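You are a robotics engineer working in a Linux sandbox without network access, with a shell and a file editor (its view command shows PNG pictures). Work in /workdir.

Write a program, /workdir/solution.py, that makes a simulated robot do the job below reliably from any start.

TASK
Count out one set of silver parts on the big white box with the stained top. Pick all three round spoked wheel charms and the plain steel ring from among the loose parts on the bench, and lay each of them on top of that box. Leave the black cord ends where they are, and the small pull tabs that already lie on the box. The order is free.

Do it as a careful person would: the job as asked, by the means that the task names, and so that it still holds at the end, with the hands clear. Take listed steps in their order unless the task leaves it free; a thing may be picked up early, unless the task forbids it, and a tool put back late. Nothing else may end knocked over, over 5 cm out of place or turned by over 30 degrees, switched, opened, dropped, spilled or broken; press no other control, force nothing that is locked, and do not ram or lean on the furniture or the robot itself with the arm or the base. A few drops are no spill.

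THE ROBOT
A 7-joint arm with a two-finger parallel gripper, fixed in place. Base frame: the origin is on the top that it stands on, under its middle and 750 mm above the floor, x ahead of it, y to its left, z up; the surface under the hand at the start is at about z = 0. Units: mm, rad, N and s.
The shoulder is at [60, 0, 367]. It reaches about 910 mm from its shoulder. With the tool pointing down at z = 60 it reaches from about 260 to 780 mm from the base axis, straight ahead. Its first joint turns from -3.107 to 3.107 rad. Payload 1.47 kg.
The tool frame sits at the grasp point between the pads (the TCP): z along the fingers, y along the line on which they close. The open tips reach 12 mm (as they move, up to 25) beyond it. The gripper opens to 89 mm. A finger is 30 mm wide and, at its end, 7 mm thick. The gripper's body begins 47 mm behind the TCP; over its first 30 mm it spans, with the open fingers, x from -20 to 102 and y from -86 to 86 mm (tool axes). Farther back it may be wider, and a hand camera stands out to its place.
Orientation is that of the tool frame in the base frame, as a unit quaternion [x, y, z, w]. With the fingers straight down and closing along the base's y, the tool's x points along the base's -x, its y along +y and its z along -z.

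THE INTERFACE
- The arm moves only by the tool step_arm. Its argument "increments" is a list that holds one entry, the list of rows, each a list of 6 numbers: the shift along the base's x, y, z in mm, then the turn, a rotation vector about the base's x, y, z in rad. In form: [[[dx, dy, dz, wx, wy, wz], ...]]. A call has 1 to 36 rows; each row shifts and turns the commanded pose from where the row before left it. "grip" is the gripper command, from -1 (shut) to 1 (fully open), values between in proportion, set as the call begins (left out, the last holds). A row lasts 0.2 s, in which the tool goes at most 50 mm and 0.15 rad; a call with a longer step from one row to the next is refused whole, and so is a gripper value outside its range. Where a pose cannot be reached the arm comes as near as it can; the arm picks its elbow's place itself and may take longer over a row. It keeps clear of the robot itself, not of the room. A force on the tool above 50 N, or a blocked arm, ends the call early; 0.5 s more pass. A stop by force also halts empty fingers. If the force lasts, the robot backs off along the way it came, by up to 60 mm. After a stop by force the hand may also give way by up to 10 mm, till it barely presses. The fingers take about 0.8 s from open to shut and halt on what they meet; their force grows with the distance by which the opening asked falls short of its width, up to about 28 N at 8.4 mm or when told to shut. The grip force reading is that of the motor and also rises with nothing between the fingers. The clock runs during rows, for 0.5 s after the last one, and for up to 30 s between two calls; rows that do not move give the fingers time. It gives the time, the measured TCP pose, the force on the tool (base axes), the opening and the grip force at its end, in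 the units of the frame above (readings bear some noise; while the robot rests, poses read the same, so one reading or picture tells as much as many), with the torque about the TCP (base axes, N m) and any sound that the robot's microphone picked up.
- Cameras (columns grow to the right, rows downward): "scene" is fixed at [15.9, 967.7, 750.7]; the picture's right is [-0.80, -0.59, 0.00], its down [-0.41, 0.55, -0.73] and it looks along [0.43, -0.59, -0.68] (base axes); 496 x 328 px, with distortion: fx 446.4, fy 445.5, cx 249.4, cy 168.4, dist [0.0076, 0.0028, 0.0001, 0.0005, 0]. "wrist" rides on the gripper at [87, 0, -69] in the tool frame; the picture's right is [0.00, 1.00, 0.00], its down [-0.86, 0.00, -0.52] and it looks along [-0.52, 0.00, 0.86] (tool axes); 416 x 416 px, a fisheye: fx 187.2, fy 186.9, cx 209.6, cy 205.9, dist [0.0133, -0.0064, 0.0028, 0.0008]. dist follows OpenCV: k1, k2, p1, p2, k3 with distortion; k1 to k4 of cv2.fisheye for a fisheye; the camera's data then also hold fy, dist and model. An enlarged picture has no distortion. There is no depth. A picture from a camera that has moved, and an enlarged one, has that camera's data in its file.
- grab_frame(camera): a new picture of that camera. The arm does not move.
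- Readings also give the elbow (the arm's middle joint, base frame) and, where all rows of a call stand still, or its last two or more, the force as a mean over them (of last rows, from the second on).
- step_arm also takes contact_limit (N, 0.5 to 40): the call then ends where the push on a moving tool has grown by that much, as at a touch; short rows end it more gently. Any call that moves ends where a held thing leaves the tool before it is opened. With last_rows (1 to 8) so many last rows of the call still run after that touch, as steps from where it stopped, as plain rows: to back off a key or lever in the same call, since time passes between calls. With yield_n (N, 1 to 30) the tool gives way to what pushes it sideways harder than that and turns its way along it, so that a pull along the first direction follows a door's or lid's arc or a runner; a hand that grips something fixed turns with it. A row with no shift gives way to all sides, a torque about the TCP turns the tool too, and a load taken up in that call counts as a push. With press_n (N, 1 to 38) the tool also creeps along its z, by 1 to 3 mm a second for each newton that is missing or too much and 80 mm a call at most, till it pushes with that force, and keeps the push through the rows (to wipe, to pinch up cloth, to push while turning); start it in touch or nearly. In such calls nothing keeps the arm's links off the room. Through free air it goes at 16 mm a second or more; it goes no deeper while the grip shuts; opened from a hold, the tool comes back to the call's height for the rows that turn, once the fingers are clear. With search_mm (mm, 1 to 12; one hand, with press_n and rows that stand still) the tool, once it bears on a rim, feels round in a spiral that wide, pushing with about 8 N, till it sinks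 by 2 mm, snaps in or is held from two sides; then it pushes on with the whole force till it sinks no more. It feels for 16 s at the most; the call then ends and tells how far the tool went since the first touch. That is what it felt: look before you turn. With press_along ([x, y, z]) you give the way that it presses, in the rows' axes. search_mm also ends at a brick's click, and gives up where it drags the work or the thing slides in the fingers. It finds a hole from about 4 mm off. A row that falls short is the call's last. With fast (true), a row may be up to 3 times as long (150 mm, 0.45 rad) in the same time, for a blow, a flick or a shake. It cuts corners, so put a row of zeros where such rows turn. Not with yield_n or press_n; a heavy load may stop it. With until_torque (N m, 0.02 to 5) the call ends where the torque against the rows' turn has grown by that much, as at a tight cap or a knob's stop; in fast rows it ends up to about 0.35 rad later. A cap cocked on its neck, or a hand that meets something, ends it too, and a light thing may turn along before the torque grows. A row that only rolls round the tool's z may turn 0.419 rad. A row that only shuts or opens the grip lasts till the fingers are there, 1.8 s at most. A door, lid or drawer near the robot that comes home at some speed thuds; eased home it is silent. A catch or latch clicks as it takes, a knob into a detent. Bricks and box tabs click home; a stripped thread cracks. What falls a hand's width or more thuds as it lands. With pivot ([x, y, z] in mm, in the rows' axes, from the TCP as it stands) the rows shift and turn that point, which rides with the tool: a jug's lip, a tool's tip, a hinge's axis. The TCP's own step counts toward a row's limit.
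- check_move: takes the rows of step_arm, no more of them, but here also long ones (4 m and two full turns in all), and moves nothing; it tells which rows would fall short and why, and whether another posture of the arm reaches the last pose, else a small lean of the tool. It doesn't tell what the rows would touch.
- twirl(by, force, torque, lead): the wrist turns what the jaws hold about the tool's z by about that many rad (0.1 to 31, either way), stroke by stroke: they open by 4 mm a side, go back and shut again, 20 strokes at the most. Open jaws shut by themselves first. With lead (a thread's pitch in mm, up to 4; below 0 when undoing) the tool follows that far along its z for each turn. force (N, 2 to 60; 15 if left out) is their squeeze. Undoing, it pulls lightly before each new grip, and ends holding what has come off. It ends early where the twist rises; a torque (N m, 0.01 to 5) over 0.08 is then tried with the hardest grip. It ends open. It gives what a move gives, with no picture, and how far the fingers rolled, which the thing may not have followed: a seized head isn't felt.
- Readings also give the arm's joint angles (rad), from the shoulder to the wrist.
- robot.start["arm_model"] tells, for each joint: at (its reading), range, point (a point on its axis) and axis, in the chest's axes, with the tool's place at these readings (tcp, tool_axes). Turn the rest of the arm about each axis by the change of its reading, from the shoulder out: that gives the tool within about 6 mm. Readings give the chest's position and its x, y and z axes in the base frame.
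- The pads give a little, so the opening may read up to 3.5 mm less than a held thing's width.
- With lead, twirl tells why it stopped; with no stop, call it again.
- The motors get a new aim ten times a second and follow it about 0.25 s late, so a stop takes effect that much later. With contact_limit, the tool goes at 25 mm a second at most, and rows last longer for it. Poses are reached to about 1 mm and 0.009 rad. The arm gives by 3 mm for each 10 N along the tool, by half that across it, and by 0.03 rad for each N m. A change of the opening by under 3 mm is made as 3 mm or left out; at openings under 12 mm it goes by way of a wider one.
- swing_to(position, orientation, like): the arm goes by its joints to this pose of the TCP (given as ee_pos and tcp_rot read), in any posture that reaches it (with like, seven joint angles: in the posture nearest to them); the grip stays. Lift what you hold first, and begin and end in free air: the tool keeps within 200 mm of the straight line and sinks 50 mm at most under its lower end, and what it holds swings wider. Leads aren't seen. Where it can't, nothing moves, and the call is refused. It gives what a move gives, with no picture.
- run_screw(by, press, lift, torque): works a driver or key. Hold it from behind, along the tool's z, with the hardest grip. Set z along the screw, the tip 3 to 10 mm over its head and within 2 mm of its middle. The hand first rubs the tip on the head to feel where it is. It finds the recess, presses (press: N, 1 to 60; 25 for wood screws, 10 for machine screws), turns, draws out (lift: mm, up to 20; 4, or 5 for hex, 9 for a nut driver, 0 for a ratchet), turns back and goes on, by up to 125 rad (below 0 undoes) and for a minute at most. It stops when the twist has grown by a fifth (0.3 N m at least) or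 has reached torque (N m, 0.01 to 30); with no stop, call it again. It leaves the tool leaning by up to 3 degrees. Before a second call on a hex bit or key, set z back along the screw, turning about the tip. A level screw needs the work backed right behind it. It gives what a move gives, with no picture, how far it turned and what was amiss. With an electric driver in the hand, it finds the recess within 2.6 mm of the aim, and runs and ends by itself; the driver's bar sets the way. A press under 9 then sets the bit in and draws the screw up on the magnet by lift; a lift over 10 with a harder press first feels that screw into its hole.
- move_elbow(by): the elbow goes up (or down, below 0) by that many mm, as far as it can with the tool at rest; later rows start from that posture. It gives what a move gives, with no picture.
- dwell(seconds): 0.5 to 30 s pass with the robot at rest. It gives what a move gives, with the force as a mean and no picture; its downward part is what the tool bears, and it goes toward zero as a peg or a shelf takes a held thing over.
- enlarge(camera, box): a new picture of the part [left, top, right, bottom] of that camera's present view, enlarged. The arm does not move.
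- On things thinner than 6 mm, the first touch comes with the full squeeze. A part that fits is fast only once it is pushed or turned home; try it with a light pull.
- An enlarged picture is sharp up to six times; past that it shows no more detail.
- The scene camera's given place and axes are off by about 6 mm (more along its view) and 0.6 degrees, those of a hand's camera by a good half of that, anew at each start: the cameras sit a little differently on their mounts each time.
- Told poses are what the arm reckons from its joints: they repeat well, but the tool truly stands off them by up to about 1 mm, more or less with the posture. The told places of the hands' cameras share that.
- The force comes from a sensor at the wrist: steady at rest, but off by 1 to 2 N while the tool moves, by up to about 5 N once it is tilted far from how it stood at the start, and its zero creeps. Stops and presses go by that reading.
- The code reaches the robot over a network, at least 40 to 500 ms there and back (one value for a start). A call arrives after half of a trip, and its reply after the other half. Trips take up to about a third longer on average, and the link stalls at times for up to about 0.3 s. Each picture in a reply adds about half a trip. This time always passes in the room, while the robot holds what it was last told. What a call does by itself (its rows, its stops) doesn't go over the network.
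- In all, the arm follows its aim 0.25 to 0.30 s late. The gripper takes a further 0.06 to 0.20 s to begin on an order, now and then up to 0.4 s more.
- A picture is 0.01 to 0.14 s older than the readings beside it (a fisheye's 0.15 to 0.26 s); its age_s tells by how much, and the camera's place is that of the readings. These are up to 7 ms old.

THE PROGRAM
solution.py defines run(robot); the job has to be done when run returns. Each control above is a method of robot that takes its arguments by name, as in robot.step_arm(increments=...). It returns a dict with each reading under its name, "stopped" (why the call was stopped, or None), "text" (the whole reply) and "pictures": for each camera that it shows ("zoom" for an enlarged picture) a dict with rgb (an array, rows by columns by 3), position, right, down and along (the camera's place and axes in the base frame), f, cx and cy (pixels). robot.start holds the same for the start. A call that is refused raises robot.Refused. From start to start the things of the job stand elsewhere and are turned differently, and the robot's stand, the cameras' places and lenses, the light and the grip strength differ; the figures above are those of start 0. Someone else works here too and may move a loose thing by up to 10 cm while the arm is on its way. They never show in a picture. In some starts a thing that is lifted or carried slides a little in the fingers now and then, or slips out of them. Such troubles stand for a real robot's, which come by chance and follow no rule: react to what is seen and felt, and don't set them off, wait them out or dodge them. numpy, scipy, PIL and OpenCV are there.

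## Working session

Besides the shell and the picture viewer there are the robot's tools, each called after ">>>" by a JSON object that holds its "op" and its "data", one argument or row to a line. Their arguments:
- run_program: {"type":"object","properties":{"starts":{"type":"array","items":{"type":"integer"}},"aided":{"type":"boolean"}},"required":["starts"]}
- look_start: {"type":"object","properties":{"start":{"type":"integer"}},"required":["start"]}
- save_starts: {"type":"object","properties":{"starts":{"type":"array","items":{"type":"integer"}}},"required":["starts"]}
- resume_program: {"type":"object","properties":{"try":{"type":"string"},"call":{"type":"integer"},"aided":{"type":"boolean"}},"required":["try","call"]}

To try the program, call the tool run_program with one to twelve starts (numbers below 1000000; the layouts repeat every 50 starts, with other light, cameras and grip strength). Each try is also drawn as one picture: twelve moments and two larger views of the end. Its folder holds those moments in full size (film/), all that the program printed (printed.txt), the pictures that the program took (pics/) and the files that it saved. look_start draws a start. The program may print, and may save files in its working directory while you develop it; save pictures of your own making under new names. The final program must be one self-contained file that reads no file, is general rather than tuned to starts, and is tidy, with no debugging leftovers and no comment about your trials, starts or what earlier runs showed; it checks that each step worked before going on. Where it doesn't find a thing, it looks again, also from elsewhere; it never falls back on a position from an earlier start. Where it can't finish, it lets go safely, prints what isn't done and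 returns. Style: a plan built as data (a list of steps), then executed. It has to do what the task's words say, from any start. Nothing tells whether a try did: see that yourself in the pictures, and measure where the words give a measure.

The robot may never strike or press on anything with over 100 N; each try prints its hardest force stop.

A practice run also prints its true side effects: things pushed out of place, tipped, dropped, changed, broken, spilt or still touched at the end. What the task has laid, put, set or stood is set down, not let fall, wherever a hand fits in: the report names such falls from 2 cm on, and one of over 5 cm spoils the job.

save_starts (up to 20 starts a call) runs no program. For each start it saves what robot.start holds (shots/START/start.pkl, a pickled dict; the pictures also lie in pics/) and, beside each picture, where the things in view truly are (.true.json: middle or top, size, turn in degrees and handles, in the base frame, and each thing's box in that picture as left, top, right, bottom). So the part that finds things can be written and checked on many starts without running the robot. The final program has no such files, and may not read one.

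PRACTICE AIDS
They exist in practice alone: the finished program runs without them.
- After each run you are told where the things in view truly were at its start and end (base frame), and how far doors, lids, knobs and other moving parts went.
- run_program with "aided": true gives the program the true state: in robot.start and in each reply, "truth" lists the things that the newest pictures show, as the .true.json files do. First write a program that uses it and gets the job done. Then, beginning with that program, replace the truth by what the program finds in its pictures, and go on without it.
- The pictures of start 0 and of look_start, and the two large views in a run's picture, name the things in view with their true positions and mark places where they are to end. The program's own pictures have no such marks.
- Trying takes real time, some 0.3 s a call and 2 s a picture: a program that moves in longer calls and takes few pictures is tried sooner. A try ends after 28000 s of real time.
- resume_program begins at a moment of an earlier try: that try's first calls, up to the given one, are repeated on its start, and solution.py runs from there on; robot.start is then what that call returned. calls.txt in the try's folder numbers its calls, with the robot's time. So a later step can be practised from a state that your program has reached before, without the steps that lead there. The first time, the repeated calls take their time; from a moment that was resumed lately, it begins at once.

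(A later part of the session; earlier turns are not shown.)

```bash
cd /workdir && sed -n 1,520p dev/main.py
```

```text
"""Lay the three wheel charms and the steel ring on top of the stained white box.

Lengths are in mm and angles in rad, in the base frame. A hand pose is the array
[x, y, z, yaw, lean]: the middle of the fingertips, the heading of the hand's camera side,
and how far the fingers point out towards that side.
"""
from collections import namedtuple
from copy import copy
from functools import lru_cache, partial
from itertools import cycle, islice, product

import cv2
import numpy as np
from scipy import ndimage, optimize
from scipy.spatial.transform import Rotation

CHARM, RING, CORD_END = "wheel charm", "steel ring", "cord end"
WANTED = {RING: 1, CHARM: 3}
RADIUS = {CHARM: 16.5, RING: 11.5, CORD_END: 12.0}
LEAST_SCORE = {CHARM: 0.33, RING: 0.42}
PART_HEIGHT = 4.0
BENCH, BOX_TOP = 0.0, 90.0
BOX_SIZE = np.array([300.0, 240.0])
BOX_BORDER = 15.0          # parts have to lie wholly inside this border of the top
CLUTTER_HEIGHT = 135.0     # taken for whatever is neither bare bench nor the box
CLUTTER_OVERHANG = 0.35    # how far its walls may lean out unseen, for each mm of height
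LAYER_STEP = 55.0          # the clutter is mapped at the bench and at two heights this far apart

SHOULDER = np.array([60.0, 0.0, 367.0])
WRIST_REACH = 642.0
WRIST_BACK, WRIST_ASIDE = 270.7, 76.0  # the wrist joint's place from the fingertips
WRIST_RADIUS = 60.0
MAX_TWIST = 2.8
STRIDE, TURN = 46.0, 0.13  # in one row
FULL_GAP = 88.9
TIP = 24.0                 # from the TCP to the fingertips
HALF_FINGER = 15.0
CAMERA_OFFSET = 87.0       # from the fingers' axis
TRAVEL_HEIGHT = 180.0
SURVEY_HEIGHT = 260.0
BOX_VIEW_HEIGHT = 300.0
NEAR = 25.0                # height of the last look before a touch
LIFT = 16.0                # parts are carried this low, so that a slip does no harm
BRUSH_HEIGHT = 13.0        # above all that lies flat, below the top of a part that stands on its edge
WALL_ZONE = 25.0           # nearer to the box than this, no finger gets behind such a part
SEARCH_RANGE = 480.0       # from the box, by way of bare bench
GRASP_PLAY, RELEASE_PLAY = 14.0, 10.0
LEANS = np.radians([15, 20, 25, 30, 36, 44, 52, 60])  # for working with the fingertips near a wall or far out
PRESS_GAP = {CHARM: 0.0, RING: 12.0}             # a ring is slid by one fingertip in its hole, since two would wedge
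PRESS_ASIDE = {CHARM: [0.0], RING: [-9.5, 9.5]}  # from the middle of the hand to what bears on the part
CALIBRATION_STANCES = [(-2.3, (0, 0)), (-0.8, (0, 110)), (-0.8, (0, -110)),  # twist, and shift in the hand's axes
                       (0.8, (80, 0)), (0.8, (-110, 0)), (2.3, (0, 0))]

Thing = namedtuple("Thing", "kind xy level score")
Step = namedtuple("Step", "name act done tries vital", defaults=[False])
# The gap kept from walls, the share of unseen overhang allowed for, and the least height for passing over small things
Care = namedtuple("Care", "margin overhang headroom", defaults=[6.0, 1.0, LIFT + PART_HEIGHT])
WARY, TIGHT, BY_FEEL, OVER_THINGS = Care(), Care(2.0), Care(-2.0, 0.25), Care(headroom=LIFT - 2)


class Setback(Exception):
    """A move or a look did not turn out as it should have."""


# ---------------------------------------------------------------- geometry

def length(vectors):
    return np.linalg.norm(vectors, axis=-1)


def heading(angle):
    return np.stack([np.cos(angle), np.sin(angle)], -1)


def turned(angle):
    return np.array([heading(angle), heading(angle + np.pi / 2)]).T


def around(count):
    return heading(np.arange(count) * 2 * np.pi / count)


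def azimuth(xy):
    return np.arctan2(xy[..., 1] - SHOULDER[1], xy[..., 0] - SHOULDER[0])


def stretch(xy):
    return length(xy[..., :2] - SHOULDER[:2])


def at_height(xy, z):
    return np.concatenate([xy, np.full(xy.shape[:-1] + (1,), z)], -1)


def outside_box(box, xy):
    """How far these points lie outside the box's outline; negative inside it."""
    beyond = np.abs((xy - box[:2]) @ turned(box[2])) - BOX_SIZE / 2
    return length(np.maximum(beyond, 0)) + np.minimum(beyond.max(-1), 0)


def nearest_wall(box, xy):
    """The point on the box's outline that is nearest to xy, and the direction in which that wall faces."""
    offset = (xy - box[:2]) @ turned(box[2])
    side = (np.abs(offset) - BOX_SIZE / 2).argmax()
    shares = (offset / (BOX_SIZE / 2)).clip(-1, 1)
    shares[side] = np.sign(shares[side])
    return box_points(box, shares), shares[side] * turned(box[2])[:, side]


def box_points(box, shares):
    """Points of the box's top, given as shares from -1 to 1 of its length and width."""
    return box[:2] + (np.asarray(shares) * BOX_SIZE / 2) @ turned(box[2]).T


def tool_axes(poses):
    """The tool's x, y and z axes as columns."""
    c, s = np.cos(poses[..., 3]), np.sin(poses[..., 3])
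    up, out = np.cos(poses[..., 4]), np.sin(poses[..., 4])
    rows = [[c * up, s, c * out], [s * up, -c, s * out], [out, 0 * c, -up]]
    return np.stack([np.stack(row, -1) for row in rows], -2)


def resting(xy, level, yaw, lean=0.0):
    """The pose in which the fingertips just touch that level."""
    return np.array([*xy, level + HALF_FINGER * abs(np.sin(lean)), yaw, lean])


def shifted(poses, xy=(0, 0), up=0.0):
    return poses + [*xy, up, 0, 0]


def backed(poses, height):
    """The poses drawn back along the fingers, though never on a shallow slope, until they are at least that high."""
    fingers = tool_axes(poses)[..., 2]
    run = -fingers[..., :2] / np.maximum(-fingers[..., 2:], length(fingers[..., :2])[..., None] / 0.6)
    rise = np.maximum(height - poses[..., 2:3], 0)
    return np.concatenate([poses[..., :2] + run * rise, poses[..., 2:3] + rise, poses[..., 3:]], -1)


def sampled(poses, step, turn):
    path = [poses[0]]
    for a, b in zip(poses, poses[1:]):
        count = int(max(length((b - a)[:3]) / step, length((b - a)[3:]) / turn)) + 1
        path.extend(np.linspace(a, b, count + 1)[1:])


def wrist_place(poses):
    fingers = tool_axes(poses)[..., 2]
    outward = at_height(heading(azimuth(poses)), 0.0)
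    outward -= fingers * (outward * fingers).sum(-1, keepdims=True)
    return poses[..., :3] - WRIST_BACK * fingers - WRIST_ASIDE * outward / length(outward)[..., None]


def in_reach(poses):
    wrist = wrist_place(poses)
    return ((length(wrist - SHOULDER) <= WRIST_REACH) & (stretch(wrist) >= 130)
            & (np.abs(poses[..., 3] - azimuth(poses)) <= MAX_TWIST))


def drawn_in(pose):
    """The pose, moved towards the shoulder until it is well within reach."""
    outward = heading(azimuth(pose))
    while stretch(pose) > 500 and not in_reach(shifted(pose, 10 * outward)):
        pose = shifted(pose, -10 * outward)
    return pose


def viewpoint(xy, height, twist=0.0, lean=0.0):
    """The pose within reach that comes nearest to holding the fingertips above xy."""
    pose = np.array([*xy, height, azimuth(xy) + twist, lean])
    return drawn_in(shifted(pose, heading(azimuth(xy)) * max(300 - stretch(xy), 0)))


@lru_cache
def hand_skin(gap, load):
    """Points on the hand, and on a held disc of radius load, in tool axes from the fingertips."""
    half, knuckle = gap / 2, 62 + 0.27 * gap
    fingers = [(0, 15, half + 7, 6), (12, 15, half + 9, 10), (25, 17, half + 20, 14),
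               (38, 20, (half + 20 + knuckle) / 2, 14), (50, 20, knuckle, 14), (70, 20, knuckle, 14)]
    cuts = [(depth, -wide, wide, side * half, side * outer, pitch)
            for depth, wide, outer, pitch in fingers for side in (1, -1)]
    cuts += [(depth, back, front, -wide, wide, 18) for depth, back, front, wide in
             [(54, -25, 25, 52), (80, -31, 31, 52), (105, -37, 37, 52), (140, -37, 37, 52), (174, -55, 55, 55),
              (101, -58, -37, 25), (139, -58, -37, 25), (69, 72, 107, 14), (93, 37, 107, 14), (117, 37, 107, 14)]]
    points = [(x, y, -depth) for depth, x0, x1, y0, y1, pitch in cuts
              for x in np.linspace(x0, x1, int(abs(x1 - x0) / pitch) + 2)
              for y in np.linspace(y0, y1, int(abs(y1 - y0) / pitch) + 2) if x in (x0, x1) or y in (y0, y1)]
    return np.vstack([points, at_height(load * around(12), -PART_HEIGHT / 2)])


# ---------------------------------------------------------------- pictures

class Grid:
    """A level square of cells; the first index runs along x, the second along y."""

    def __init__(self, centre, half, pitch):
        self.pitch = pitch
        self.corner = np.asarray(centre, float) - half
        steps = np.arange(0.0, 2 * half + pitch / 2, pitch)
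        self.xy = self.corner + np.stack(np.meshgrid(steps, steps, indexing="ij"), -1)

    def read(self, layer, xy):
        at = (np.asarray(xy) - self.corner) / self.pitch
        return ndimage.map_coordinates(layer, at.reshape(-1, 2).T, order=1, mode="nearest").reshape(at.shape[:-1])

    def distance(self, mask):
        """Each cell's distance from the mask; negative inside it."""
        return (ndimage.distance_transform_edt(~mask) - ndimage.distance_transform_edt(mask)) * self.pitch

    def morph(self, mask, operation, radius):
        size = 2 * round(radius / self.pitch) + 1
        disc = cv2.getStructuringElement(cv2.MORPH_ELLIPSE, (size, size))
        return cv2.morphologyEx(mask.astype(np.uint8), operation, disc) > 0


class View:
    """A picture and its camera, corrected by a mounting error (shift and turn in the camera's axes)."""

    def __init__(self, picture, mount_error=np.zeros(6), mask_hand=False):
        self.picture, self.mask_hand = picture, mask_hand
        axes = np.array([picture[k] for k in ("right", "down", "along")], float).T
        self.place = picture["position"] + axes @ mount_error[:3]
        self.axes = axes @ Rotation.from_rotvec(mount_error[3:]).as_matrix()

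    def swung(self, pivot, turn):
        """The same picture as if its camera had been swung about the pivot by that rotation vector."""
        view, rotation = copy(self), Rotation.from_rotvec(turn).as_matrix()
        view.place, view.axes = pivot + rotation @ (self.place - pivot), rotation @ self.axes
        return view

    def local(self, points):
        return (points - self.place) @ self.axes

    def on_level(self, local, z):
        ray = self.axes @ local
        return (self.place + ray * (z - self.place[2]) / ray[2])[:2]

    def moved_along_rays(self, xy, z, new_z):
        return self.place[:2] + (xy - self.place[:2]) * (self.place[2] - new_z) / (self.place[2] - z)

    def pixels(self, local):
        camera = self.picture
        side = length(local[..., :2]) + 1e-9
        k = camera.get("dist", np.zeros(4))
        if camera.get("model") == "fisheye":
            r = np.arctan2(side, local[..., 2])
            r = r * np.polyval([k[3], k[2], k[1], k[0], 1], r * r)
        else:
            r = side / np.maximum(local[..., 2], 1e-3)
            r = r * np.polyval([k[1], k[0], 1], np.minimum(r * r, 2))
        focal = [camera["f"], camera.get("fy", camera["f"])]
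        return local[..., :2] * (r / side)[..., None] * focal + [camera["cx"], camera["cy"]]

    def shows(self, points):
        local = self.local(points)
        uv = self.pixels(local)
        seen = ((uv >= 1) & (uv <= np.array(self.picture["rgb"].shape[1::-1]) - 2)).all(-1)
        seen &= local[..., 2] > 0.5 * length(local)
        return seen & (local[..., 1] < 0.06 * local[..., 2]) if self.mask_hand else seen

    def from_above(self, grid, z):
        """The level z as seen from straight above, and which of its cells the picture shows."""
        points = at_height(grid.xy, z)
        uv = self.pixels(self.local(points)).clip(-9, 9999).astype(np.float32)
        top = cv2.remap(self.picture["rgb"].astype(np.float32), uv, None, cv2.INTER_LINEAR,
                        borderMode=cv2.BORDER_REPLICATE)
        return top + 4, self.shows(points)


def white_balanced(top, seen):
    shade = top.mean(-1)
    return top / np.median(top[seen & (shade >= np.percentile(shade[seen], 60))], axis=0)


def edge_field(top, pitch, blur, faint):
    """Edge directions as doubled angles, of length near 1 wherever the contrast per mm beats faint."""
    gx, gy = np.gradient(cv2.GaussianBlur(np.log(top), (0, 0), blur / pitch), pitch, axis=(0, 1))
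    field = ((gx + 1j * gy) ** 2).mean(-1)
    return field / (np.abs(field) + faint ** 2)


def match(layer, kernel):
    """The mean agreement of the layer with the kernel laid on each cell."""
    kernel = kernel / np.abs(kernel).sum()
    sides = (np.real, np.imag) if np.iscomplexobj(layer) else (np.real,)
    return sum(cv2.filter2D(side(layer).astype(np.float32), -1, side(kernel).astype(np.float32),
                            borderType=cv2.BORDER_CONSTANT) for side in sides)


def distinct(things):
    """One finding for each place: a charm's rim or a cord end's outline can also pass for a ring."""
    kept = []
    for thing in sorted(things, key=lambda thing: ((CHARM, CORD_END, RING).index(thing.kind), -thing.score)):
        if all(length(thing.xy - other.xy) > 15 for other in kept):
            kept.append(thing)
    return kept


def find_parts(view, centre, radius, level):
    """The charms and rings near centre, known by their circular edges and a charm's spokes."""
    grid = Grid(centre, radius + 20, 0.5)
    top, seen = view.from_above(grid, level + PART_HEIGHT / 2)
    field = edge_field(top, grid.pitch, 0.45, 0.03) * seen
    offset = Grid((0, 0), 18, grid.pitch).xy @ [1, 1j]
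    distance, angle = np.abs(offset), np.angle(offset)

    def circling(inner, outer, sectors):
        band = (distance >= inner) & (distance <= outer)
        sector = np.floor((angle + np.pi) / (2 * np.pi) * sectors) % sectors
        each = np.sort([match(field, (band & (sector == k)) * np.exp(2j * angle)) for k in range(sectors)], axis=0)
        return (each.mean(0) + each[:2].mean(0)) / 2

    scores = {CHARM: 0.6 * circling(12, 17.5, 6) - 0.5 * circling(4.5, 9, 1), RING: circling(7.5, 12.2, 6)}
    shade, parts = top.mean(-1), []
    for kind, score in scores.items():
        peaks = (score == ndimage.maximum_filter(score, 25)) & (score > LEAST_SCORE[kind]) & seen
        for peak in zip(*np.nonzero(peaks)):
            away = length(grid.xy - grid.xy[peak])
            is_glare = shade[away < 5].mean() > 1.15 * np.percentile(shade[(away > 14) & (away < 17)], 75)
            if kind == CHARM or not is_glare:
                weight = np.maximum(score - 0.8 * score[peak], 0) * (away < 4)
                parts.append(Thing(kind, np.tensordot(weight, grid.xy, 2) / weight.sum(), level, float(score[peak])))
    return [part for part in distinct(parts) if length(part.xy - centre) <= radius]


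def find_cord_ends(view, centre, radius):
    """The small black lumps on the bench near centre."""
    grid = Grid(centre, radius + 20, 1.0)
    top, seen = view.from_above(grid, BENCH + PART_HEIGHT)
    shade = cv2.GaussianBlur(top.mean(-1), (0, 0), 1)
    dark = grid.morph(seen & (shade < 0.42 * ndimage.grey_closing(shade, 25)), cv2.MORPH_OPEN, 2)
    labels, count = ndimage.label(dark)
    lumps = [grid.xy[labels == k + 1] for k in range(count)]
    return [Thing(CORD_END, cells.mean(0), BENCH, 1.0) for cells in lumps
            if 50 < len(cells) < 500 and length(cells.mean(0) - centre) <= radius]


def find_upright_parts(view, centre, radius):
    """The middle and the facing of each dull oblong near centre that may be a part standing on its edge."""
    grid = Grid(centre, radius + 60, 1.0)
    top, seen = view.from_above(grid, BENCH + BRUSH_HEIGHT)
    shade = cv2.GaussianBlur(top.min(-1), (0, 0), 0.8)
    dark = shade < 0.72 * ndimage.grey_closing(cv2.medianBlur(shade, 5), 35)
    dark &= shade < 0.8 * cv2.medianBlur(shade.clip(0, 255).astype(np.uint8), 51)
    offset, widened = Grid((0, 0), 28, grid.pitch).xy, np.uint8(grid.morph(dark | ~seen, cv2.MORPH_DILATE, 1))
    for normal in around(120)[:60]:  # long straight marks are joints in the bench
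        line = (np.abs(offset @ normal) < 0.5) & (length(offset) <= 28)
        dark &= cv2.morphologyEx(widened, cv2.MORPH_OPEN, np.uint8(line)) == 0
    labels, count = ndimage.label(grid.morph(grid.morph(dark, cv2.MORPH_OPEN, 1), cv2.MORPH_CLOSE, 5))
    for blob in (labels == k + 1 for k in range(count)):
        cells, colour = grid.xy[blob], top[blob].mean(0)
        if len(cells) > 90 and colour.max() < 1.6 * colour.min() and length(cells.mean(0) - centre) <= radius:
            across, along = np.linalg.eigh(np.cov(cells.T))[1].T
            if 22 <= np.ptp(cells @ along) <= 45:
                yield cells.mean(0), across


def find_leaning_parts(view, foot, facing, radius):
    """The parts that stand close before a wall or lean on it: they show as round in planes tilted up against it."""
    pivot, parts = at_height(foot + 10 * facing, BRUSH_HEIGHT), []
    for tilt in np.radians([50, 70, 90]):
        square_on = view.swung(pivot, tilt * np.cross(at_height(facing, 0.0), [0, 0, 1]))
        for part in find_parts(square_on, pivot[:2], radius, pivot[2] - PART_HEIGHT / 2):
            xy = view.on_level(square_on.local(at_height(part.xy, pivot[2])), RADIUS[part.kind] * np.sin(tilt))
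            parts.append(part._replace(xy=xy, level=BENCH))
    return [part for part in distinct(parts) if -4 < (part.xy - foot) @ facing < WALL_ZONE]


def find_tabs(view, box, centre, radius):
    """Points of the box's top that are greyer or far sharper than the stain around them."""
    grid = Grid(centre, radius, 1.0)
    top, seen = view.from_above(grid, BOX_TOP + 1)
    brown = cv2.GaussianBlur(np.log(top[..., 0] / top[..., 2]), (0, 0), 2)[::2, ::2]
    gx, gy = np.gradient(cv2.GaussianBlur(np.log(top.mean(-1)), (0, 0), 0.8))
    sharp = np.sqrt(cv2.GaussianBlur(gx ** 2 + gy ** 2, (0, 0), 2.5))[::2, ::2]
    tab = (ndimage.median_filter(brown, 17) - brown > 0.07) | (sharp > 2.4 * ndimage.median_filter(sharp, 17) + 0.01)
    tab &= (seen & (outside_box(box, grid.xy) < -BOX_BORDER))[::2, ::2]
    return grid.xy[::2, ::2][ndimage.binary_opening(tab, np.ones((2, 2)))]


def find_bare_bench(view, grid, box):
    """The cells in which this view shows pale, colourless bench, or only a small thing lying on it."""
    top, seen = view.from_above(grid, BENCH)
    seen &= length(grid.xy - view.place[:2]) < 1.6 * view.place[2]
    for z in np.linspace(BENCH, BOX_TOP, 5):
        seen &= outside_box(box, view.moved_along_rays(grid.xy, BENCH, z)) > 0
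    top = white_balanced(top, seen)
    shade = top.mean(-1)
    bare = seen & (shade > 0.35) & (length(top / shade[..., None] - 1) < 0.13)
    bare = grid.morph(grid.morph(bare, cv2.MORPH_OPEN, 12), cv2.MORPH_CLOSE, 20)
    return grid.morph(bare, cv2.MORPH_OPEN, 32)


def spot_box(view, centre, radius):
    """The pose (x, y, turn) at which a pale rectangle of the box's size most clearly has a brown middle, or None."""
    grid = Grid(centre, radius, 6.0)
    top, seen = view.from_above(grid, BOX_TOP)
    top = white_balanced(top, seen)
    shade = top.mean(-1)
    brown = ((top[..., 0] - top[..., 2]) / shade).clip(-0.3, 0.3)
    pale = seen & (shade > 0.3)
    field = edge_field(top, grid.pitch, 4.0, 0.006) * seen
    offset = Grid((0, 0), 180, grid.pitch).xy
    candidates = []
    for turn in np.radians(np.arange(0, 180, 3)):
        beyond = np.abs(offset @ turned(turn)) - BOX_SIZE / 2
        out = beyond.max(-1)
        edges = (np.abs(out) < 5) * np.where(beyond[..., 0] > beyond[..., 1], 1, -1) * np.exp(2j * turn)
        stain = (match(brown, out < -65) - match(brown, (out < -8) & (out > -35))) / 0.06
        score = match(field, edges).clip(0) * stain.clip(0, 1) * match(pale, out < -8) ** 4
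        best = np.unravel_index(score.argmax(), score.shape)
        candidates.append((score[best], np.array([*grid.xy[best], turn])))
    score, box = max(candidates, key=lambda candidate: candidate[0])
    return box if score > 0.3 else None


def fit_box(view, guess):
    """The guess moved onto the edges of the box's top, or None unless all four of them show."""
    grid = Grid(guess[:2], 240, 1.0)
    top, seen = view.from_above(grid, BOX_TOP)
    field = ndimage.gaussian_filter(edge_field(top, grid.pitch, 1.2, 0.02) * seen, 1.2)
    normals, offsets, shifts = around(4), np.arange(-40, 41), np.arange(-30, 30.1, 0.5)
    outline = normals[:, None] + np.linspace(-0.88, 0.88, 60)[:, None] * normals[:, None, ::-1]
    lines = outline + offsets[:, None, None, None] * normals[:, None] / (BOX_SIZE / 2)
    fits = []
    for turn in guess[2] + np.radians(np.arange(-5, 5.1, 0.2)):
        across = np.exp(2j * turn) * (normals @ [1, 1j])[:, None] ** 2
        profiles = (grid.read(field, box_points(np.r_[guess[:2], turn], lines)) * across.conj()).real.mean(-1).T
        for scale in np.linspace(0.94, 1.06, 25):  # an error in the camera's height changes the apparent size
            grown = (scale - 1) * BOX_SIZE / 2
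            pairs = np.array([[np.interp(grown[k] + side * shifts, offsets, profiles[k + 1 - side]) for side in (1, -1)]
                              for k in (0, 1)])
            best = pairs.sum(1).argmax(1)
            middle = guess[:2] + turned(turn) @ shifts[best]
            fits.append((pairs[(0, 1), :, best], np.r_[view.place[:2] + (middle - view.place[:2]) / scale, turn]))
    support, box = max(fits, key=lambda fit: fit[0].sum())
    return box if support.min() > 0.15 and support.mean() > 0.45 else None


def fit_mount(sightings):
    """The hand camera's mounting error that makes sightings (picture, ray, z) of one point agree, and their spread."""
    def scatter(error):
        places = np.array([View(picture, error).on_level(ray, z) for picture, ray, z in sightings])
        return (places - places.mean(0)).ravel()

    usual = np.array([3.0, 3.0, 6.0, 0.006, 0.006, 0.006])
    error = optimize.least_squares(lambda e: np.r_[scatter(e) / 0.5, e / usual], np.zeros(6), x_scale=usual).x
    return error, np.abs(scatter(error)).max()


# ---------------------------------------------------------------- what is known, and the moves it allows

class World:
    def __init__(self):
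        self.grid = Grid(SHOULDER[:2], 1000, 4.0)
        self.mount_error = None
        self.box = None
        self.bench_pictures = []
        self.bare = np.zeros(self.grid.xy.shape[:2], bool)
        self.layers = np.zeros(self.bare.shape + (3,))
        self.searched = np.zeros_like(self.bare)
        self.things = []
        self.tabs = np.empty((0, 2))
        self.presses = []

    def hand_view(self, picture, mask_hand=True):
        return View(picture, np.zeros(6) if self.mount_error is None else self.mount_error, mask_hand)

    def map_bench(self, picture):
        """Redraw the bare bench and the clutter from the latest wide pictures; what a camera saw through is free."""
        grid = self.grid
        self.bench_pictures = [*self.bench_pictures, picture][-12:]
        views = [self.hand_view(each) for each in self.bench_pictures]
        masks = [find_bare_bench(view, grid, self.box) for view in views]
        under_parts = [length(grid.xy - part.xy) < RADIUS[part.kind] + 2
                       for part in self.things if part.level == BENCH and part.kind in WANTED]
        self.bare = np.any(masks + under_parts, 0)
        from_box = outside_box(self.box, grid.xy)
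        layers = [grid.distance(grid.morph(~self.bare & (from_box > 16), cv2.MORPH_OPEN, 8))]
        for z in (LAYER_STEP, 2 * LAYER_STEP):
            clutter = (layers[0] < CLUTTER_OVERHANG * z) & (from_box > 3)
            doubtful = clutter & (layers[0] > 0)
            clutter[doubtful] = ~np.any([grid.read(mask * 1.0, view.moved_along_rays(grid.xy[doubtful], z, BENCH)) > 0.7
                                         for view, mask in zip(views, masks)], 0)
            layers.append(grid.distance(clutter))
        self.layers = np.dstack(layers)

    def room(self, xy, z=CLUTTER_HEIGHT):
        """The level distance from the clutter at that height."""
        cells = np.moveaxis((xy - self.grid.corner) / self.grid.pitch, -1, 0)
        at = np.reshape(np.broadcast_arrays(*cells, z / LAYER_STEP), (3, -1))
        return ndimage.map_coordinates(self.layers, at, order=1, mode="nearest").reshape(cells.shape[1:])

    def note_bench(self, view, centre, radius):
        """Replace what was known of this patch of bench by what the view shows."""
        found = distinct(find_parts(view, centre, radius, BENCH) + find_cord_ends(view, centre, radius))
        found = [thing for thing in found if self.room(thing.xy, BENCH) > 0 and outside_box(self.box, thing.xy) > 0]

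        def covered(xy):
            return (length(xy - centre) < radius - 10) & view.shows(at_height(xy, BENCH))

        self.things = found + [old for old in self.things if old.level != BENCH or not (
            covered(old.xy) or any(length(old.xy - new.xy) < 20 for new in found))]
        self.searched |= covered(self.grid.xy)
        for part in found:  # a part that seems to reach into the box shows where its wall really is
            overlap = min(RADIUS[part.kind] - outside_box(self.box, part.xy), 5)
            if part.kind in WANTED and overlap > 0:
                ways = around(72)
                self.box[:2] += overlap * ways[outside_box(self.box, part.xy + ways).argmin()]

    def note_box_top(self, views):
        """Replace what was known of the box's top by what these (view, centre, radius) show."""
        self.things = [thing for thing in self.things if thing.level == BENCH]
        parts = [part for view, centre, radius in views for part in find_parts(view, centre, radius, BOX_TOP)]
        self.things += [part for part in distinct(parts) if outside_box(self.box, part.xy) < 0]
        self.tabs = np.vstack([find_tabs(view, self.box, centre, radius) for view, centre, radius in views])
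        for thing in self.things:
            self.tabs = self.tabs[length(self.tabs - thing.xy) > RADIUS[thing.kind] + 6]
```

```bash
cd /workdir && sed -n 520,850p dev/main.py
```

```text
    def forget(self, thing):
        self.things = [other for other in self.things if other is not thing]

    def is_laid(self, part):
        return part.level == BOX_TOP and outside_box(self.box, part.xy) <= -RADIUS[part.kind] - BOX_BORDER

    def count_on_box(self):
        return sum(thing.level == BOX_TOP for thing in self.things)

    def has_found_all(self):
        return all(sum(thing.kind == kind for thing in self.things) >= count for kind, count in WANTED.items())

    def has_laid(self, kind, count):
        return sum(thing.kind == kind and self.is_laid(thing) for thing in self.things) >= count

    def next_patch(self, focus):
        """The middle of the patch of unsearched bench that is most worth a look, or None."""
        grid, from_box = self.grid, outside_box(self.box, self.grid.xy)
        near_box = ndimage.binary_dilation(from_box < 100, np.ones((3, 3)), int((SEARCH_RANGE - 100) / grid.pitch),
                                           mask=self.bare)
        near_box &= self.bare & (from_box < SEARCH_RANGE) & (stretch(grid.xy) < 850) & (length(grid.xy) > 250)
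        left = grid.morph(near_box & ~self.searched, cv2.MORPH_OPEN, 8)
        worth = ndimage.uniform_filter(left * np.exp(-length(grid.xy - focus) / 250), int(200 / grid.pitch))
        worth *= near_box & (self.room(grid.xy, BENCH) > 80) & (from_box > 50) & (grid.distance(left) < 100)
        return grid.xy[np.unravel_index(worth.argmax(), worth.shape)] if left.any() and worth.max() > 1e-5 else None

    def viewing_twist(self, xy, liked):
        """The twist of the hand, near the liked one, at which its camera does not look at xy across a wall."""
        twists = np.linspace(-2.6, 2.6, 15)
        cameras = xy + CAMERA_OFFSET * heading(azimuth(xy) + twists)
        room = np.minimum(self.room(cameras), outside_box(self.box, cameras))
        return twists[(np.minimum(room, 40) - 8 * np.abs(twists - liked)).argmax()]

    def from_others(self, xy, level, part):
        """How far these points are from all small things on that level but the part."""
        discs = [(*thing.xy, RADIUS[thing.kind]) for thing in self.things if thing.level == level and thing is not part]
        discs = np.array(discs + [(*tab, 2) for tab in self.tabs[::3] if level == BOX_TOP]).reshape(-1, 3)
        return (length(xy[..., None, :] - discs[:, :2]) - discs[:, 2]).min(-1, initial=999)

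    def free_bench(self, xy):
        """How far this point of the bench is from everything known to stand or lie on it."""
        return min(self.room(xy, BENCH), outside_box(self.box, xy), self.from_others(xy, BENCH, None))

    def clearance(self, poses, part, gap, load=0.0, care=WARY):
        """The room to spare around the hand in each pose; negative where it is too near something or out of reach."""
        skin = hand_skin(gap, load)
        points = poses[..., None, :3] + skin @ np.swapaxes(tool_axes(poses), -1, -2)
        xy, z = points[..., :2], points[..., 2]
        lowest = z + 1 - np.minimum(-0.3 * skin[:, 2], WARY.margin)  # only the fingertips may touch down
        spare = np.maximum(self.room(xy, z * care.overhang), z - CLUTTER_HEIGHT)
        spare = np.where(lowest < BOX_TOP, np.minimum(spare, outside_box(self.box, xy)), spare) - care.margin
        for level, height in ((BENCH, care.headroom), (BOX_TOP, PART_HEIGHT + 2)):
            low = (z > level - 2) & (z < level + height)
            spare[low] = np.minimum(spare[low], self.from_others(xy[low], level, part) - 2)
        wrist = wrist_place(poses)
        wrist_is_free = np.maximum(self.room(wrist[..., :2]), wrist[..., 2] - CLUTTER_HEIGHT) > WRIST_RADIUS
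        return np.where(in_reach(poses) & wrist_is_free & (lowest.min(-1) > BENCH), spare.min(-1), -99)

    def way_down_clearance(self, poses, level, part, gap, care=WARY):
        """The least clearance on the way down along the fingers to each pose."""
        spare = np.full(len(poses), np.inf)
        for height in (0, 15, 35, 60, 90, 120, TRAVEL_HEIGHT):
            clear = spare > 0
            stage = backed(poses[clear], min(level + height, TRAVEL_HEIGHT))
            spare[clear] = np.minimum(spare[clear], self.clearance(stage, part, gap, care=care))
        return spare

    def plan_grasp(self, part, liked_yaw):
        """An upright pose in which the open fingers stand on the bench on both sides of the part, or None."""
        yaws = liked_yaw + np.radians(np.arange(-225, 226, 15))
        poses = np.array([resting(part.xy, BENCH, yaw) for yaw in yaws])
        spare = self.way_down_clearance(poses, BENCH, part, 2 * RADIUS[part.kind] + GRASP_PLAY)
        merit = np.where(spare > 0, np.minimum(spare, 8) - 2.5 * np.abs(yaws - liked_yaw), -np.inf)
        return poses[merit.argmax()] if spare.max() > 0 else None

    def is_free_spot(self, xy, part):
        """Whether the part would lie on the box at these points well inside the border and apart from all else."""
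        inside = -outside_box(self.box, xy) - BOX_BORDER
        return (inside >= RADIUS[part.kind] + 6) & (self.from_others(xy, BOX_TOP, part) > RADIUS[part.kind] + 7)

    def plan_lay(self, part):
        """The pose in which to let go of the part on the box, leaning no more than the reach asks, or None."""
        spots = box_points(self.box, Grid((0, 0), 160, 5.0).xy / (BOX_SIZE / 2))
        stances = list(product(np.radians([-30, -15, 0, 15, 30]), np.radians(np.arange(0, 40, 3))))
        poses = np.reshape([resting(xy, BOX_TOP, azimuth(xy) + twist, lean)
                            for xy in spots[self.is_free_spot(spots, part)] for twist, lean in stances], (-1, 5))
        poses = poses[in_reach(poses)]
        cost = 400 * poses[:, 4] + 20 * np.abs(poses[:, 3] - azimuth(poses)) + 0.5 * length(poses[:, :2] - part.xy)
        poses, gap = poses[cost.argsort()], 2 * RADIUS[part.kind] + RELEASE_PLAY
        for batch in np.array_split(poses, len(poses) // 200 + 1):
            batch = batch[self.way_down_clearance(batch, BOX_TOP, part, gap) > 1]
            if len(batch):
                return batch[0]
        return None

    def fall_risk(self, xy, part):
        """How readily a part that fell here would roll out of reach, up to the clutter or against another thing."""
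        runs = np.arange(10.0, 201, 10)
        rays = xy + runs[:, None, None] * around(36)
        harm = (stretch(rays) > 830) + 0.5 * (self.room(rays, BENCH) < 20) + (self.from_others(rays, BENCH, part) < 12)
        harm *= np.cumprod(outside_box(self.box, rays) > 0, axis=0)
        return np.average(harm.mean(1), weights=np.exp(-runs / 80))

    def climbs(self, part, end):
        """Each way up from just over the bench to the end pose, with the harm that a slip on it could do."""
        reaches = np.arange(0.0, 260, 4)
        for way, stand_off in product(around(36), (24, 50, 80)):
            from_box = outside_box(self.box, end[:2] + reaches[:, None] * way)
            first = (from_box > RADIUS[part.kind] + stand_off).argmax()
            xy, high_way = end[:2] + reaches[first] * way, reaches[first] - reaches[(from_box > 0).argmax()]
            if first and self.room(xy) > 40:
                risk = 0.1 + self.fall_risk(xy, part)
                for run_up, lean in product((0, 20, 40, 60), np.linspace(end[4], max(end[4], 0.5), 3)):
                    crest = shifted(resting(xy, BOX_TOP, end[3], lean), up=LIFT)
                    foot = shifted(crest, run_up * way, up=BENCH - BOX_TOP)
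                    yield risk * (60 + high_way + 0.5 * run_up + 60 * (lean - end[4])), [foot, crest, end]

    def plan_carry(self, part, grasp, lay):
        """Waypoints that keep the part low over the bench, climb close by the box, and end just over its top."""
        start, end = shifted(grasp, up=LIFT), shifted(lay, up=LIFT)
        radius = RADIUS[part.kind]

        def is_clear(route, care=WARY):
            return self.clearance(sampled(route, 12, 0.12), part, 2 * radius, radius, care).min() > 0

        places = (start[:2] + end[:2]) / 2 + Grid((0, 0), 300, 50.0).xy.reshape(-1, 2)
        detours = [[], *([np.array([*xy, *start[2:]])] for xy in places[self.room(places) > 40])]
        ranked = sorted(self.climbs(part, end), key=lambda climb: climb[0])
        for care in (WARY, OVER_THINGS):
            climbs = list(islice(((risk, climb) for risk, climb in ranked if is_clear(climb, care)), 8))
            routes = [(risk, [start, *detour, *climb]) for risk, climb in climbs for detour in detours]
            for _, route in sorted(routes, key=lambda route: route[0] + 0.5 * len(sampled(route[1], STRIDE, TURN))):
                if is_clear(route[:-2], care):
                    return route
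        return [start, backed(start, TRAVEL_HEIGHT), backed(end, TRAVEL_HEIGHT), end]

    def yaws_at(self, xy):
        """Headings for the hand at this place: square to the box's walls, and all round in small steps."""
        outward = azimuth(xy)
        square_to_box = (self.box[2] - outward + np.arange(4) * np.pi / 2 + np.pi) % (2 * np.pi) - np.pi
        return outward + np.r_[square_to_box, np.radians(np.arange(-156, 157, 12))]

    def plan_topple(self, xy, facing):
        """Where the shut fingertips come down behind a standing part, or else on it, and the shift that tips it."""
        stances = product(np.r_[0, np.ravel([LEANS, -LEANS], "F")], self.yaws_at(xy))
        poses = np.array([resting(xy, BENCH + BRUSH_HEIGHT, yaw, lean) for lean, yaw in stances])
        ways = sorted((facing, -facing), key=lambda way: -self.free_bench(xy + 25 * way))
        for way, run_up in product(ways, (30, 22, 15, 10, 5, 0, -6)):
            starts, shift = shifted(poses, -run_up * way), (run_up + 15) * way
            spare = np.minimum(*(self.way_down_clearance(each, BENCH, None, 0.0, TIGHT)
                                 for each in (starts, shifted(starts, shift), shifted(starts, up=NEAR))))
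            if spare.max() > 0:
                return starts[np.where(spare > 0, np.minimum(spare, 6) - 8 * np.abs(poses[:, 4]), -99).argmax()], shift
        return None

    def pressing_poses(self, part):
        """Poses in which the low edge of the leaning fingertips bears on the part, and how awkward each is."""
        yaws, off_middles = self.yaws_at(part.xy), np.linspace(0, RADIUS[part.kind] - 7, 4)
        poses, awkward = [], []
        for yaw, lean, side, off_middle, aside in product(yaws, LEANS, (1, -1), off_middles, PRESS_ASIDE[part.kind]):
            xy = part.xy + turned(yaw) @ [side * (HALF_FINGER * np.cos(lean) - off_middle), aside]
            pose = resting(xy, part.level + PART_HEIGHT, yaw, side * lean)
            failed = sum(length((pose - press) * [1, 1, 0, 30, 60]) < 6 for press in self.presses)
            poses.append(pose)
            awkward.append(12 * lean + 0.5 * off_middle + 4 * failed)
        return np.array(poses), np.array(awkward)

    def slide_shifts(self, part):
        """Straight shifts that take the part past all else to a better place, the best first."""
        shifts = (np.arange(20, 161, 20)[:, None, None] * around(24)).reshape(-1, 2)
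        goals = part.xy + shifts
        tracks = np.linspace(part.xy, goals, 12)
        room = np.minimum(self.from_others(tracks, part.level, part), np.abs(outside_box(self.box, tracks)))
        fits = room[2:].min(0) >= np.minimum(room[0], RADIUS[part.kind] + 3)
        cost = 0.2 * length(shifts)
        if part.level == BOX_TOP:
            fits &= self.is_free_spot(goals, part)
        else:
            cost += np.maximum([stretch(goals) - 670, 320 - stretch(goals), 95 - self.room(goals),
                                85 - outside_box(self.box, goals), 45 - self.from_others(goals, BENCH, part)], 0).sum(0)
        return shifts[fits][cost[fits].argsort()][:40]

    def plan_slide(self, part):
        """Where to press on the part with the fingertips and the shift that brings it to a better place, or None."""
        gap, (poses, awkward) = PRESS_GAP[part.kind], self.pressing_poses(part)
        awkward -= np.minimum(self.clearance(poses, part, gap, care=TIGHT), 12)
        pointing = np.sign(poses[:, 4:]) * heading(poses[:, 3])
        for care in (TIGHT, BY_FEEL):
            usable = self.way_down_clearance(poses, part.level, part, gap, care) > 0
            for shift in self.slide_shifts(part):
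                cost = awkward + 4 * pointing @ shift / length(shift)  # fingertips pull better than they push
                best = poses[usable][cost[usable].argsort()[:150]]
                clear = self.way_down_clearance(shifted(best, shift), part.level, part, gap, care) > 0
                for share in np.linspace(0, 1, int(length(shift) / 12) + 2)[1:-1]:
                    clear[clear] = self.clearance(shifted(best[clear], share * shift), part, gap, care=care) > 0
                if clear.any():
                    return best[clear][0], shift
        return None


# ---------------------------------------------------------------- the arm

class Arm:
    def __init__(self, robot):
        self.robot, self.reading = robot, robot.start

    @property
    def rotation(self):
        return Rotation.from_quat(self.reading["tcp_rot"])

    @property
    def pose(self):
        axes = self.rotation.as_matrix()
        tips = self.reading["ee_pos"] + TIP * axes[:, 2]
        yaw = np.arctan2(axes[0, 1], -axes[1, 1])
        full_turns = round((azimuth(tips) - self.reading["joint angles"][6] - yaw) / (2 * np.pi))
        return np.array([*tips, yaw + 2 * np.pi * full_turns, np.arcsin(axes[2, 0])])

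    def send(self, rows, **options):
        """Run the rows; returns why they were cut short, or None."""
        for first in range(0, len(rows), 36):
            self.reading = self.robot.step_arm(increments=[rows[first:first + 36].tolist()], **options)
            if self.reading["stopped"]:
                return self.reading["stopped"]
        return None

    def rows(self, poses, step):
        path = sampled([self.pose, *poses], step, TURN)
        axes = tool_axes(path)
        axes[0] = self.rotation.as_matrix()
        turns = Rotation.from_matrix(axes[1:] @ axes[:-1].transpose(0, 2, 1)).as_rotvec()
        return np.hstack([np.diff(path[:, :3] - TIP * axes[..., 2], axis=0), turns])

    def go(self, *poses, step=STRIDE, **options):
        for waypoints in (poses, poses[-1:]):
            stopped = self.send(self.rows(waypoints, step), **options)
            off = length((self.pose - poses[-1])[:3])
            if stopped or off > 15:
                break
            if off < 5:
                return
        raise Setback(stopped or "the hand did not get there")

    def creep(self, pose):
        """Go slowly, and stop at any touch."""
        self.go(pose, step=5, contact_limit=4)

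    def rise(self):
        if self.pose[2] < TRAVEL_HEIGHT - 5:
            self.go(backed(self.pose, TRAVEL_HEIGHT))

    def travel(self, pose):
        """Go up, round the base, and down along the fingers to the pose."""
        self.rise()
        start, above = self.pose, backed(pose, TRAVEL_HEIGHT)
        arc = np.linspace(start, above, 5)
        arc[:, :2] = SHOULDER[:2] + (np.linspace(stretch(start), stretch(above), 5)[:, None]
                                     * heading(np.linspace(azimuth(start), azimuth(above), 5)))
        self.go(*map(drawn_in, arc[1:-1]), above)
        if pose[2] < above[2]:
            self.creep(pose)

    def is_square(self):
        """Whether the elbow stands above the line to the hand, clear of the room and of the joints' ends."""
        return abs(self.reading["joint angles"][2]) < 0.7

    def square_up(self):
        self.go(backed(self.pose, BOX_VIEW_HEIGHT))
        pose = viewpoint(self.pose[:2], BOX_VIEW_HEIGHT)
        axes = tool_axes(pose)
        self.reading = self.robot.swing_to(position=(pose[:3] - TIP * axes[:, 2]).tolist(),
                                           orientation=Rotation.from_matrix(axes).as_quat().tolist(),
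                                           like=[float(azimuth(pose)), 0.0, 0.0, 2.0, 0.0, 1.0, 0.0])

    def touch(self, pose, early=5.0):
        """Come down gently on what should be felt at the pose's height, or at most that much above it."""
        way = (pose - self.pose)[:3]
        stopped = self.send(self.rows([shifted(pose, -7 * way[:2] / way[2], up=-7)], 3), contact_limit=3)
        if not stopped or "as was asked" not in stopped or not -6 < self.pose[2] - pose[2] < early:
            raise Setback("the fingers did not touch down at the expected height")

    def open(self, gap):
        self.send(np.zeros((1, 6)), grip=2 * gap / FULL_GAP - 1)

    def pinch(self):
        """Shut the fingers while they bear lightly on the bench, so that the pads get under a thin part's equator."""
        self.send(np.zeros((3, 6)), press_n=4)
        self.send(np.zeros((5, 6)), press_n=4, grip=-1)

    def drag(self, shift):
        count = int(length(shift) / 5) + 1
        rows = np.vstack([np.zeros((2, 6)), np.tile([*shift / count, 0, 0, 0, 0], (count, 1))])
        self.send(rows, press_n=3, press_along=[0, 0, -1])

    def holds_by_rim(self, kind):
        return abs(self.reading["finger_gap"] - 2 * RADIUS[kind]) < 4

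    def is_empty(self):
        return self.reading["finger_gap"] < 0.3

    def settle(self):
        self.reading = self.robot.dwell(seconds=0.5)

    def picture(self, camera):
        return self.robot.grab_frame(camera=camera)["pictures"][camera]

    def close_up(self, xy, level):
        """An enlarged picture from the hand's camera that takes in these points."""
        start = self.robot.start
        back = Rotation.from_quat(start["tcp_rot"]) * self.rotation.inv()
        camera = View(start["pictures"]["wrist"])
        local = camera.local(back.apply(at_height(xy, level) - self.reading["ee_pos"]) + start["ee_pos"])
        flat = local[:, :2] / np.maximum(local[:, 2:], 1)
        low, high = flat.min(0).clip(-1.6, 1.2), flat.max(0).clip(-1.2, 1.6)
        window = at_height(np.array(list(product(*zip(low, high)))), 1.0)
        inner = np.sort(camera.pixels(window), axis=0)[1:3]
        return self.robot.enlarge(camera="wrist", box=inner.round().astype(int).ravel().tolist())["pictures"]["zoom"]


# ---------------------------------------------------------------- the job

class Job:
    def __init__(self, robot):
        self.arm, self.world = Arm(robot), World()
        self.world.bench_pictures.append(robot.start["pictures"]["wrist"])
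        self.focus = None          # where the search for a missing part begins
        self.search_twist = 0.0
        self.box_sides = cycle([0.0, -0.3, 0.3])
        self.tried = []            # places at which the hand has gone for a part
        self.way_back = None       # while a part is held: its kind and the pose it was taken in
```

```bash
cd /workdir && sed -n 850,1124p dev/main.py
```

```text
        self.way_back = None       # while a part is held: its kind and the pose it was taken in

    def look_from(self, pose):
        if not self.arm.is_square():
            self.arm.square_up()
        self.arm.travel(pose)
        self.arm.settle()

    def look_at_bench(self, centre, radius, height):
        self.look_from(viewpoint(centre, height, self.world.viewing_twist(centre, self.search_twist)))
        self.world.map_bench(self.arm.picture("wrist"))
        view = self.world.hand_view(self.arm.close_up(centre + (radius + 15) * around(16), BENCH))
        self.world.note_bench(view, centre, radius)
        return view

    def look_at_box(self, xy):
        """Measure the box and what lies on it from above; returns whether the box is near that place."""
        arm, world = self.arm, self.world
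        side = next(self.box_sides)
        self.look_from(viewpoint(xy - 150 * heading(azimuth(xy) + side), BOX_VIEW_HEIGHT, side, lean=0.3))
        picture = arm.picture("wrist")
        box = spot_box(world.hand_view(picture), xy, 450)
        corners = np.array(list(product((-1, 1), repeat=2)))
        if box is not None:
            box = fit_box(world.hand_view(arm.close_up(box_points(box, 1.15 * corners), BOX_TOP)), box)
        if box is None:
            return False
        world.box = box
        halves = [box_points(box, corners * [0.6, 1.05] + [end, 0]) for end in (-0.5, 0.5)]
        world.note_box_top([(world.hand_view(arm.close_up(half, BOX_TOP)), half.mean(0), 145) for half in halves])
        world.map_bench(picture)
        return True

    def find_box(self):
        """Spot the box from afar and confirm it from above, moving the arm aside if it is not seen."""
        arm = self.arm
        for swing in (0.0, -0.6, 1.2):
            if swing:
                self.look_from(viewpoint(SHOULDER[:2] + 400 * heading(azimuth(arm.pose) + swing), SURVEY_HEIGHT))
            for camera, make_view in (("scene", View), ("wrist", self.world.hand_view)):
                guess = spot_box(make_view(arm.picture(camera)), SHOULDER[:2], 1100)
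                if guess is not None and self.look_at_box(guess[:2]):
                    return
        raise Setback("the box is not to be seen")

    def check_box(self, added=0):
        """See the box afresh, and from other sides too if fewer parts show on it than should."""
        expected = self.world.count_on_box() + added
        for _ in range(3):
            if not self.look_at_box(self.world.box[:2]):
                self.find_box()
            if self.world.count_on_box() >= expected:
                break

    def search(self):
        """Look over one more patch of bench; when none is left, begin again with the camera on the other side."""
        world = self.world
        focus = world.box[:2] if self.focus is None else self.focus
        centre = world.next_patch(focus)
        if centre is None:
            self.search_anew(focus)
            self.search_twist = 2.0 if self.search_twist <= 0 else -2.0
            return self.check_box()
        world.searched |= length(world.grid.xy - centre) < 100
        view = self.look_at_bench(centre, 145, SURVEY_HEIGHT)
        if self.focus is not None and not world.has_found_all():
            for xy, facing in find_upright_parts(view, centre, 145):
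                if world.free_bench(xy) > 8 and self.tries_at(xy) < 2:
                    return self.topple(xy, facing)

    def search_anew(self, xy):
        self.focus = xy
        self.world.searched[:] = False

    def miss(self, part, reason):
        """Forget a part that has gone missing, and have the search for it begin where it was."""
        self.world.forget(part)
        self.search_anew(part.xy)
        return Setback(f"the {part.kind} {reason}")

    def calibrate(self):
        """Find how the hand's camera sits on its mount by looking at one part from several places."""
        world = self.world
        parts = [thing for thing in world.things if thing.kind in WANTED]
        if not parts:
            return self.search()
        part = min(parts, key=lambda part: abs(stretch(part.xy) - 500) - 300 * part.score)
        sightings, z = [], part.level + PART_HEIGHT / 2
        for twist, offset in CALIBRATION_STANCES:
            above = part.xy + turned(azimuth(part.xy) + twist) @ offset
            self.look_from(viewpoint(above, TRAVEL_HEIGHT, twist))
            view = View(self.arm.close_up(part.xy + 60 * around(8), part.level))
            sightings += [(view.picture, view.local(at_height(seen.xy, z)), z)
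                          for seen in find_parts(view, part.xy, 22, part.level) if seen.kind == part.kind][:1]
        if len(sightings) < len(CALIBRATION_STANCES) - 1:
            raise self.miss(part, "is no longer where it was")
        error, spread = fit_mount(sightings)
        if spread > 2.5:
            raise Setback("the sightings disagree")
        world.mount_error = error
        self.check_box()

    def tries_at(self, xy):
        return sum(length(xy - place) < 10 for place in self.tried)

    def advance(self, kind):
        """Do the next thing that brings one more part of this kind onto the box."""
        world = self.world
        parts = [thing for thing in world.things
                 if thing.kind == kind and not world.is_laid(thing) and self.tries_at(thing.xy) < 5]
        if not parts:
            return self.search()
        part = min(parts, key=lambda one: self.tries_at(one.xy) + length(one.xy - world.box[:2]) / 2000 - one.score / 2)
        self.tried.append(part.xy)
        if part.level == BOX_TOP:
            return self.slide(part)
        part = self.inspect(part)
        lay = world.plan_lay(part)
        if lay is None:
            self.check_box()
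            raise Setback("no free place on the box was seen within reach")
        grasp = world.plan_grasp(part, lay[3])
        if grasp is None:
            return self.slide(part)
        self.transfer(part, grasp, lay)

    def inspect(self, part):
        """The part as it shows from close above, with its surroundings noted afresh."""
        world = self.world
        self.look_at_bench(part.xy, 105, TRAVEL_HEIGHT)
        for seen in world.things:
            if seen.kind == part.kind and seen.level == BENCH and length(seen.xy - part.xy) < 30:
                return seen
        raise self.miss(part, "is no longer where it was")

    def topple(self, xy, facing):
        """Brush over what may be a part on its edge with the shut fingertips, and see what lies there then."""
        arm = self.arm
        self.tried.append(xy)
        plan = self.world.plan_topple(xy, facing)
        if plan is None:
            raise Setback("the hand cannot get at what may be a part on its edge")
        start, shift = plan
        arm.open(0.0)
        arm.travel(shifted(start, up=NEAR))
        arm.send(arm.rows([start], 3), contact_limit=3)
        arm.go(shifted(arm.pose, shift, up=-2), step=5, contact_limit=8)
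        arm.rise()
        arm.open(FULL_GAP)
        self.look_at_bench(xy, 120, TRAVEL_HEIGHT)

    def slide(self, part):
        """Draw the part to a better place with the fingertips, and see where it has got to."""
        arm, world = self.arm, self.world
        plan = world.plan_slide(part)
        if plan is None:
            raise Setback(f"the hand cannot get at a {part.kind}")
        press, shift = plan
        world.presses.append(press)
        arm.open(PRESS_GAP[part.kind])
        arm.travel(backed(press, press[2] + 7))
        arm.touch(press)
        arm.drag(shift)
        arm.go(shifted(arm.pose, up=8))
        arm.rise()
        arm.open(FULL_GAP)
        self.search_anew(part.xy)
        if part.level == BOX_TOP:
            self.check_box()
        else:
            self.look_at_bench(part.xy + shift / 2, 120, TRAVEL_HEIGHT)

    def transfer(self, part, grasp, lay):
        """Pick the part up, carry it over and set it down, then see what lies on the box."""
        arm, world = self.arm, self.world
        route = world.plan_carry(part, grasp, lay)
        arm.open(2 * RADIUS[part.kind] + GRASP_PLAY)
        self.look_from(shifted(grasp, up=NEAR))
        view = world.hand_view(arm.close_up(part.xy + 35 * around(8), BENCH), mask_hand=False)
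        seen = [seen for seen in find_parts(view, part.xy, 8, BENCH) if seen.kind == part.kind]
        if not seen:
            raise self.miss(part, "is not between the fingers")
        grasp = shifted(grasp, (seen[0].xy - part.xy) / 2)
        arm.creep(shifted(grasp, up=12))
        arm.touch(grasp)
        arm.pinch()
        if not arm.holds_by_rim(part.kind):
            arm.open(2 * RADIUS[part.kind] + GRASP_PLAY)
            raise self.miss(part, "was not caught by the fingers")
        world.forget(part)
        self.way_back = part.kind, grasp
        arm.go(*route)
        self.set_down(part.kind, lay)
        self.search_anew(lay[:2])
        self.check_box(added=1)

    def set_down(self, kind, pose):
        """Let go once the part bears on what is under it; it may have turned in the fingers on the way."""
        arm, box = self.arm, self.world.box
        arm.touch(pose, early=NEAR)
        on_edge = not arm.holds_by_rim(kind)
        arm.open(2 * RADIUS[kind] + RELEASE_PLAY)
        self.way_back = None
        if on_edge and outside_box(box, pose[:2]) < 0:  # one finger tips it over, towards the middle of the box
            sideways = heading(pose[3] + np.pi / 2) * (RADIUS[kind] + RELEASE_PLAY + 2)
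            arm.creep(shifted(arm.pose, np.copysign(1, sideways @ (box[:2] - pose[:2])) * sideways))
        arm.go(backed(arm.pose, arm.pose[2] + NEAR), step=10)
        arm.rise()
        arm.open(FULL_GAP)

    def recover(self):
        """Put a part that is still held back where it was taken, and get the empty hand clear."""
        arm = self.arm
        arm.settle()
        was_carrying = self.way_back is not None
        if was_carrying:
            kind, grasp = self.way_back
            self.search_anew(arm.pose[:2] if arm.is_empty() else grasp[:2])
            if not arm.is_empty():
                arm.travel(shifted(grasp, up=NEAR))
                self.set_down(kind, grasp)
            self.way_back = None
        arm.rise()
        arm.open(FULL_GAP)
        if was_carrying:
            self.check_box()

    def withdraw(self):
        self.arm.travel(viewpoint(SHOULDER[:2] + 380 * heading(azimuth(self.arm.pose)), SURVEY_HEIGHT))

    def is_clear(self):
        return self.arm.pose[2] > TRAVEL_HEIGHT and stretch(self.arm.pose) < 400


def make_plan(job):
    world = job.world

    def laying(name, kind, count):
        return Step(name, partial(job.advance, kind), partial(world.has_laid, kind, count), 24)

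    return [
        Step("find the stained box", job.find_box, lambda: world.box is not None, 2, vital=True),
        Step("find the parts", job.search, world.has_found_all, 14),
        Step("calibrate the hand's camera", job.calibrate, lambda: world.mount_error is not None, 4),
        *(laying(f"lay {kind} {n + 1} of {count} on the box", kind, n + 1)
          for kind, count in WANTED.items() for n in range(count)),
        *(laying(f"count {count} {kind} on the box", kind, count) for kind, count in WANTED.items()),
        Step("take the hand away", job.withdraw, job.is_clear, 2),
    ]


def execute(step, job, errors):
    """Act until the step's check passes or its tries are used up; returns whether it is done."""
    for _ in range(step.tries):
        if step.done():
            break
        for act in (step.act, job.recover, job.recover):
            try:
                act()
                break
            except errors as setback:
                print(f"{step.name}: {setback}")
    return step.done()


def run(robot):
    job = Job(robot)
    for step in make_plan(job):
        if not execute(step, job, (Setback, robot.Refused)):
            print("Not done:", step.name)
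            if step.vital:
                break
    for kind, count in WANTED.items():
        laid = sum(job.world.has_laid(kind, n + 1) for n in range(count))
        print(f"{kind}: {laid} of {count} on the box" + ("" if laid == count else " - the job is not done"))
```

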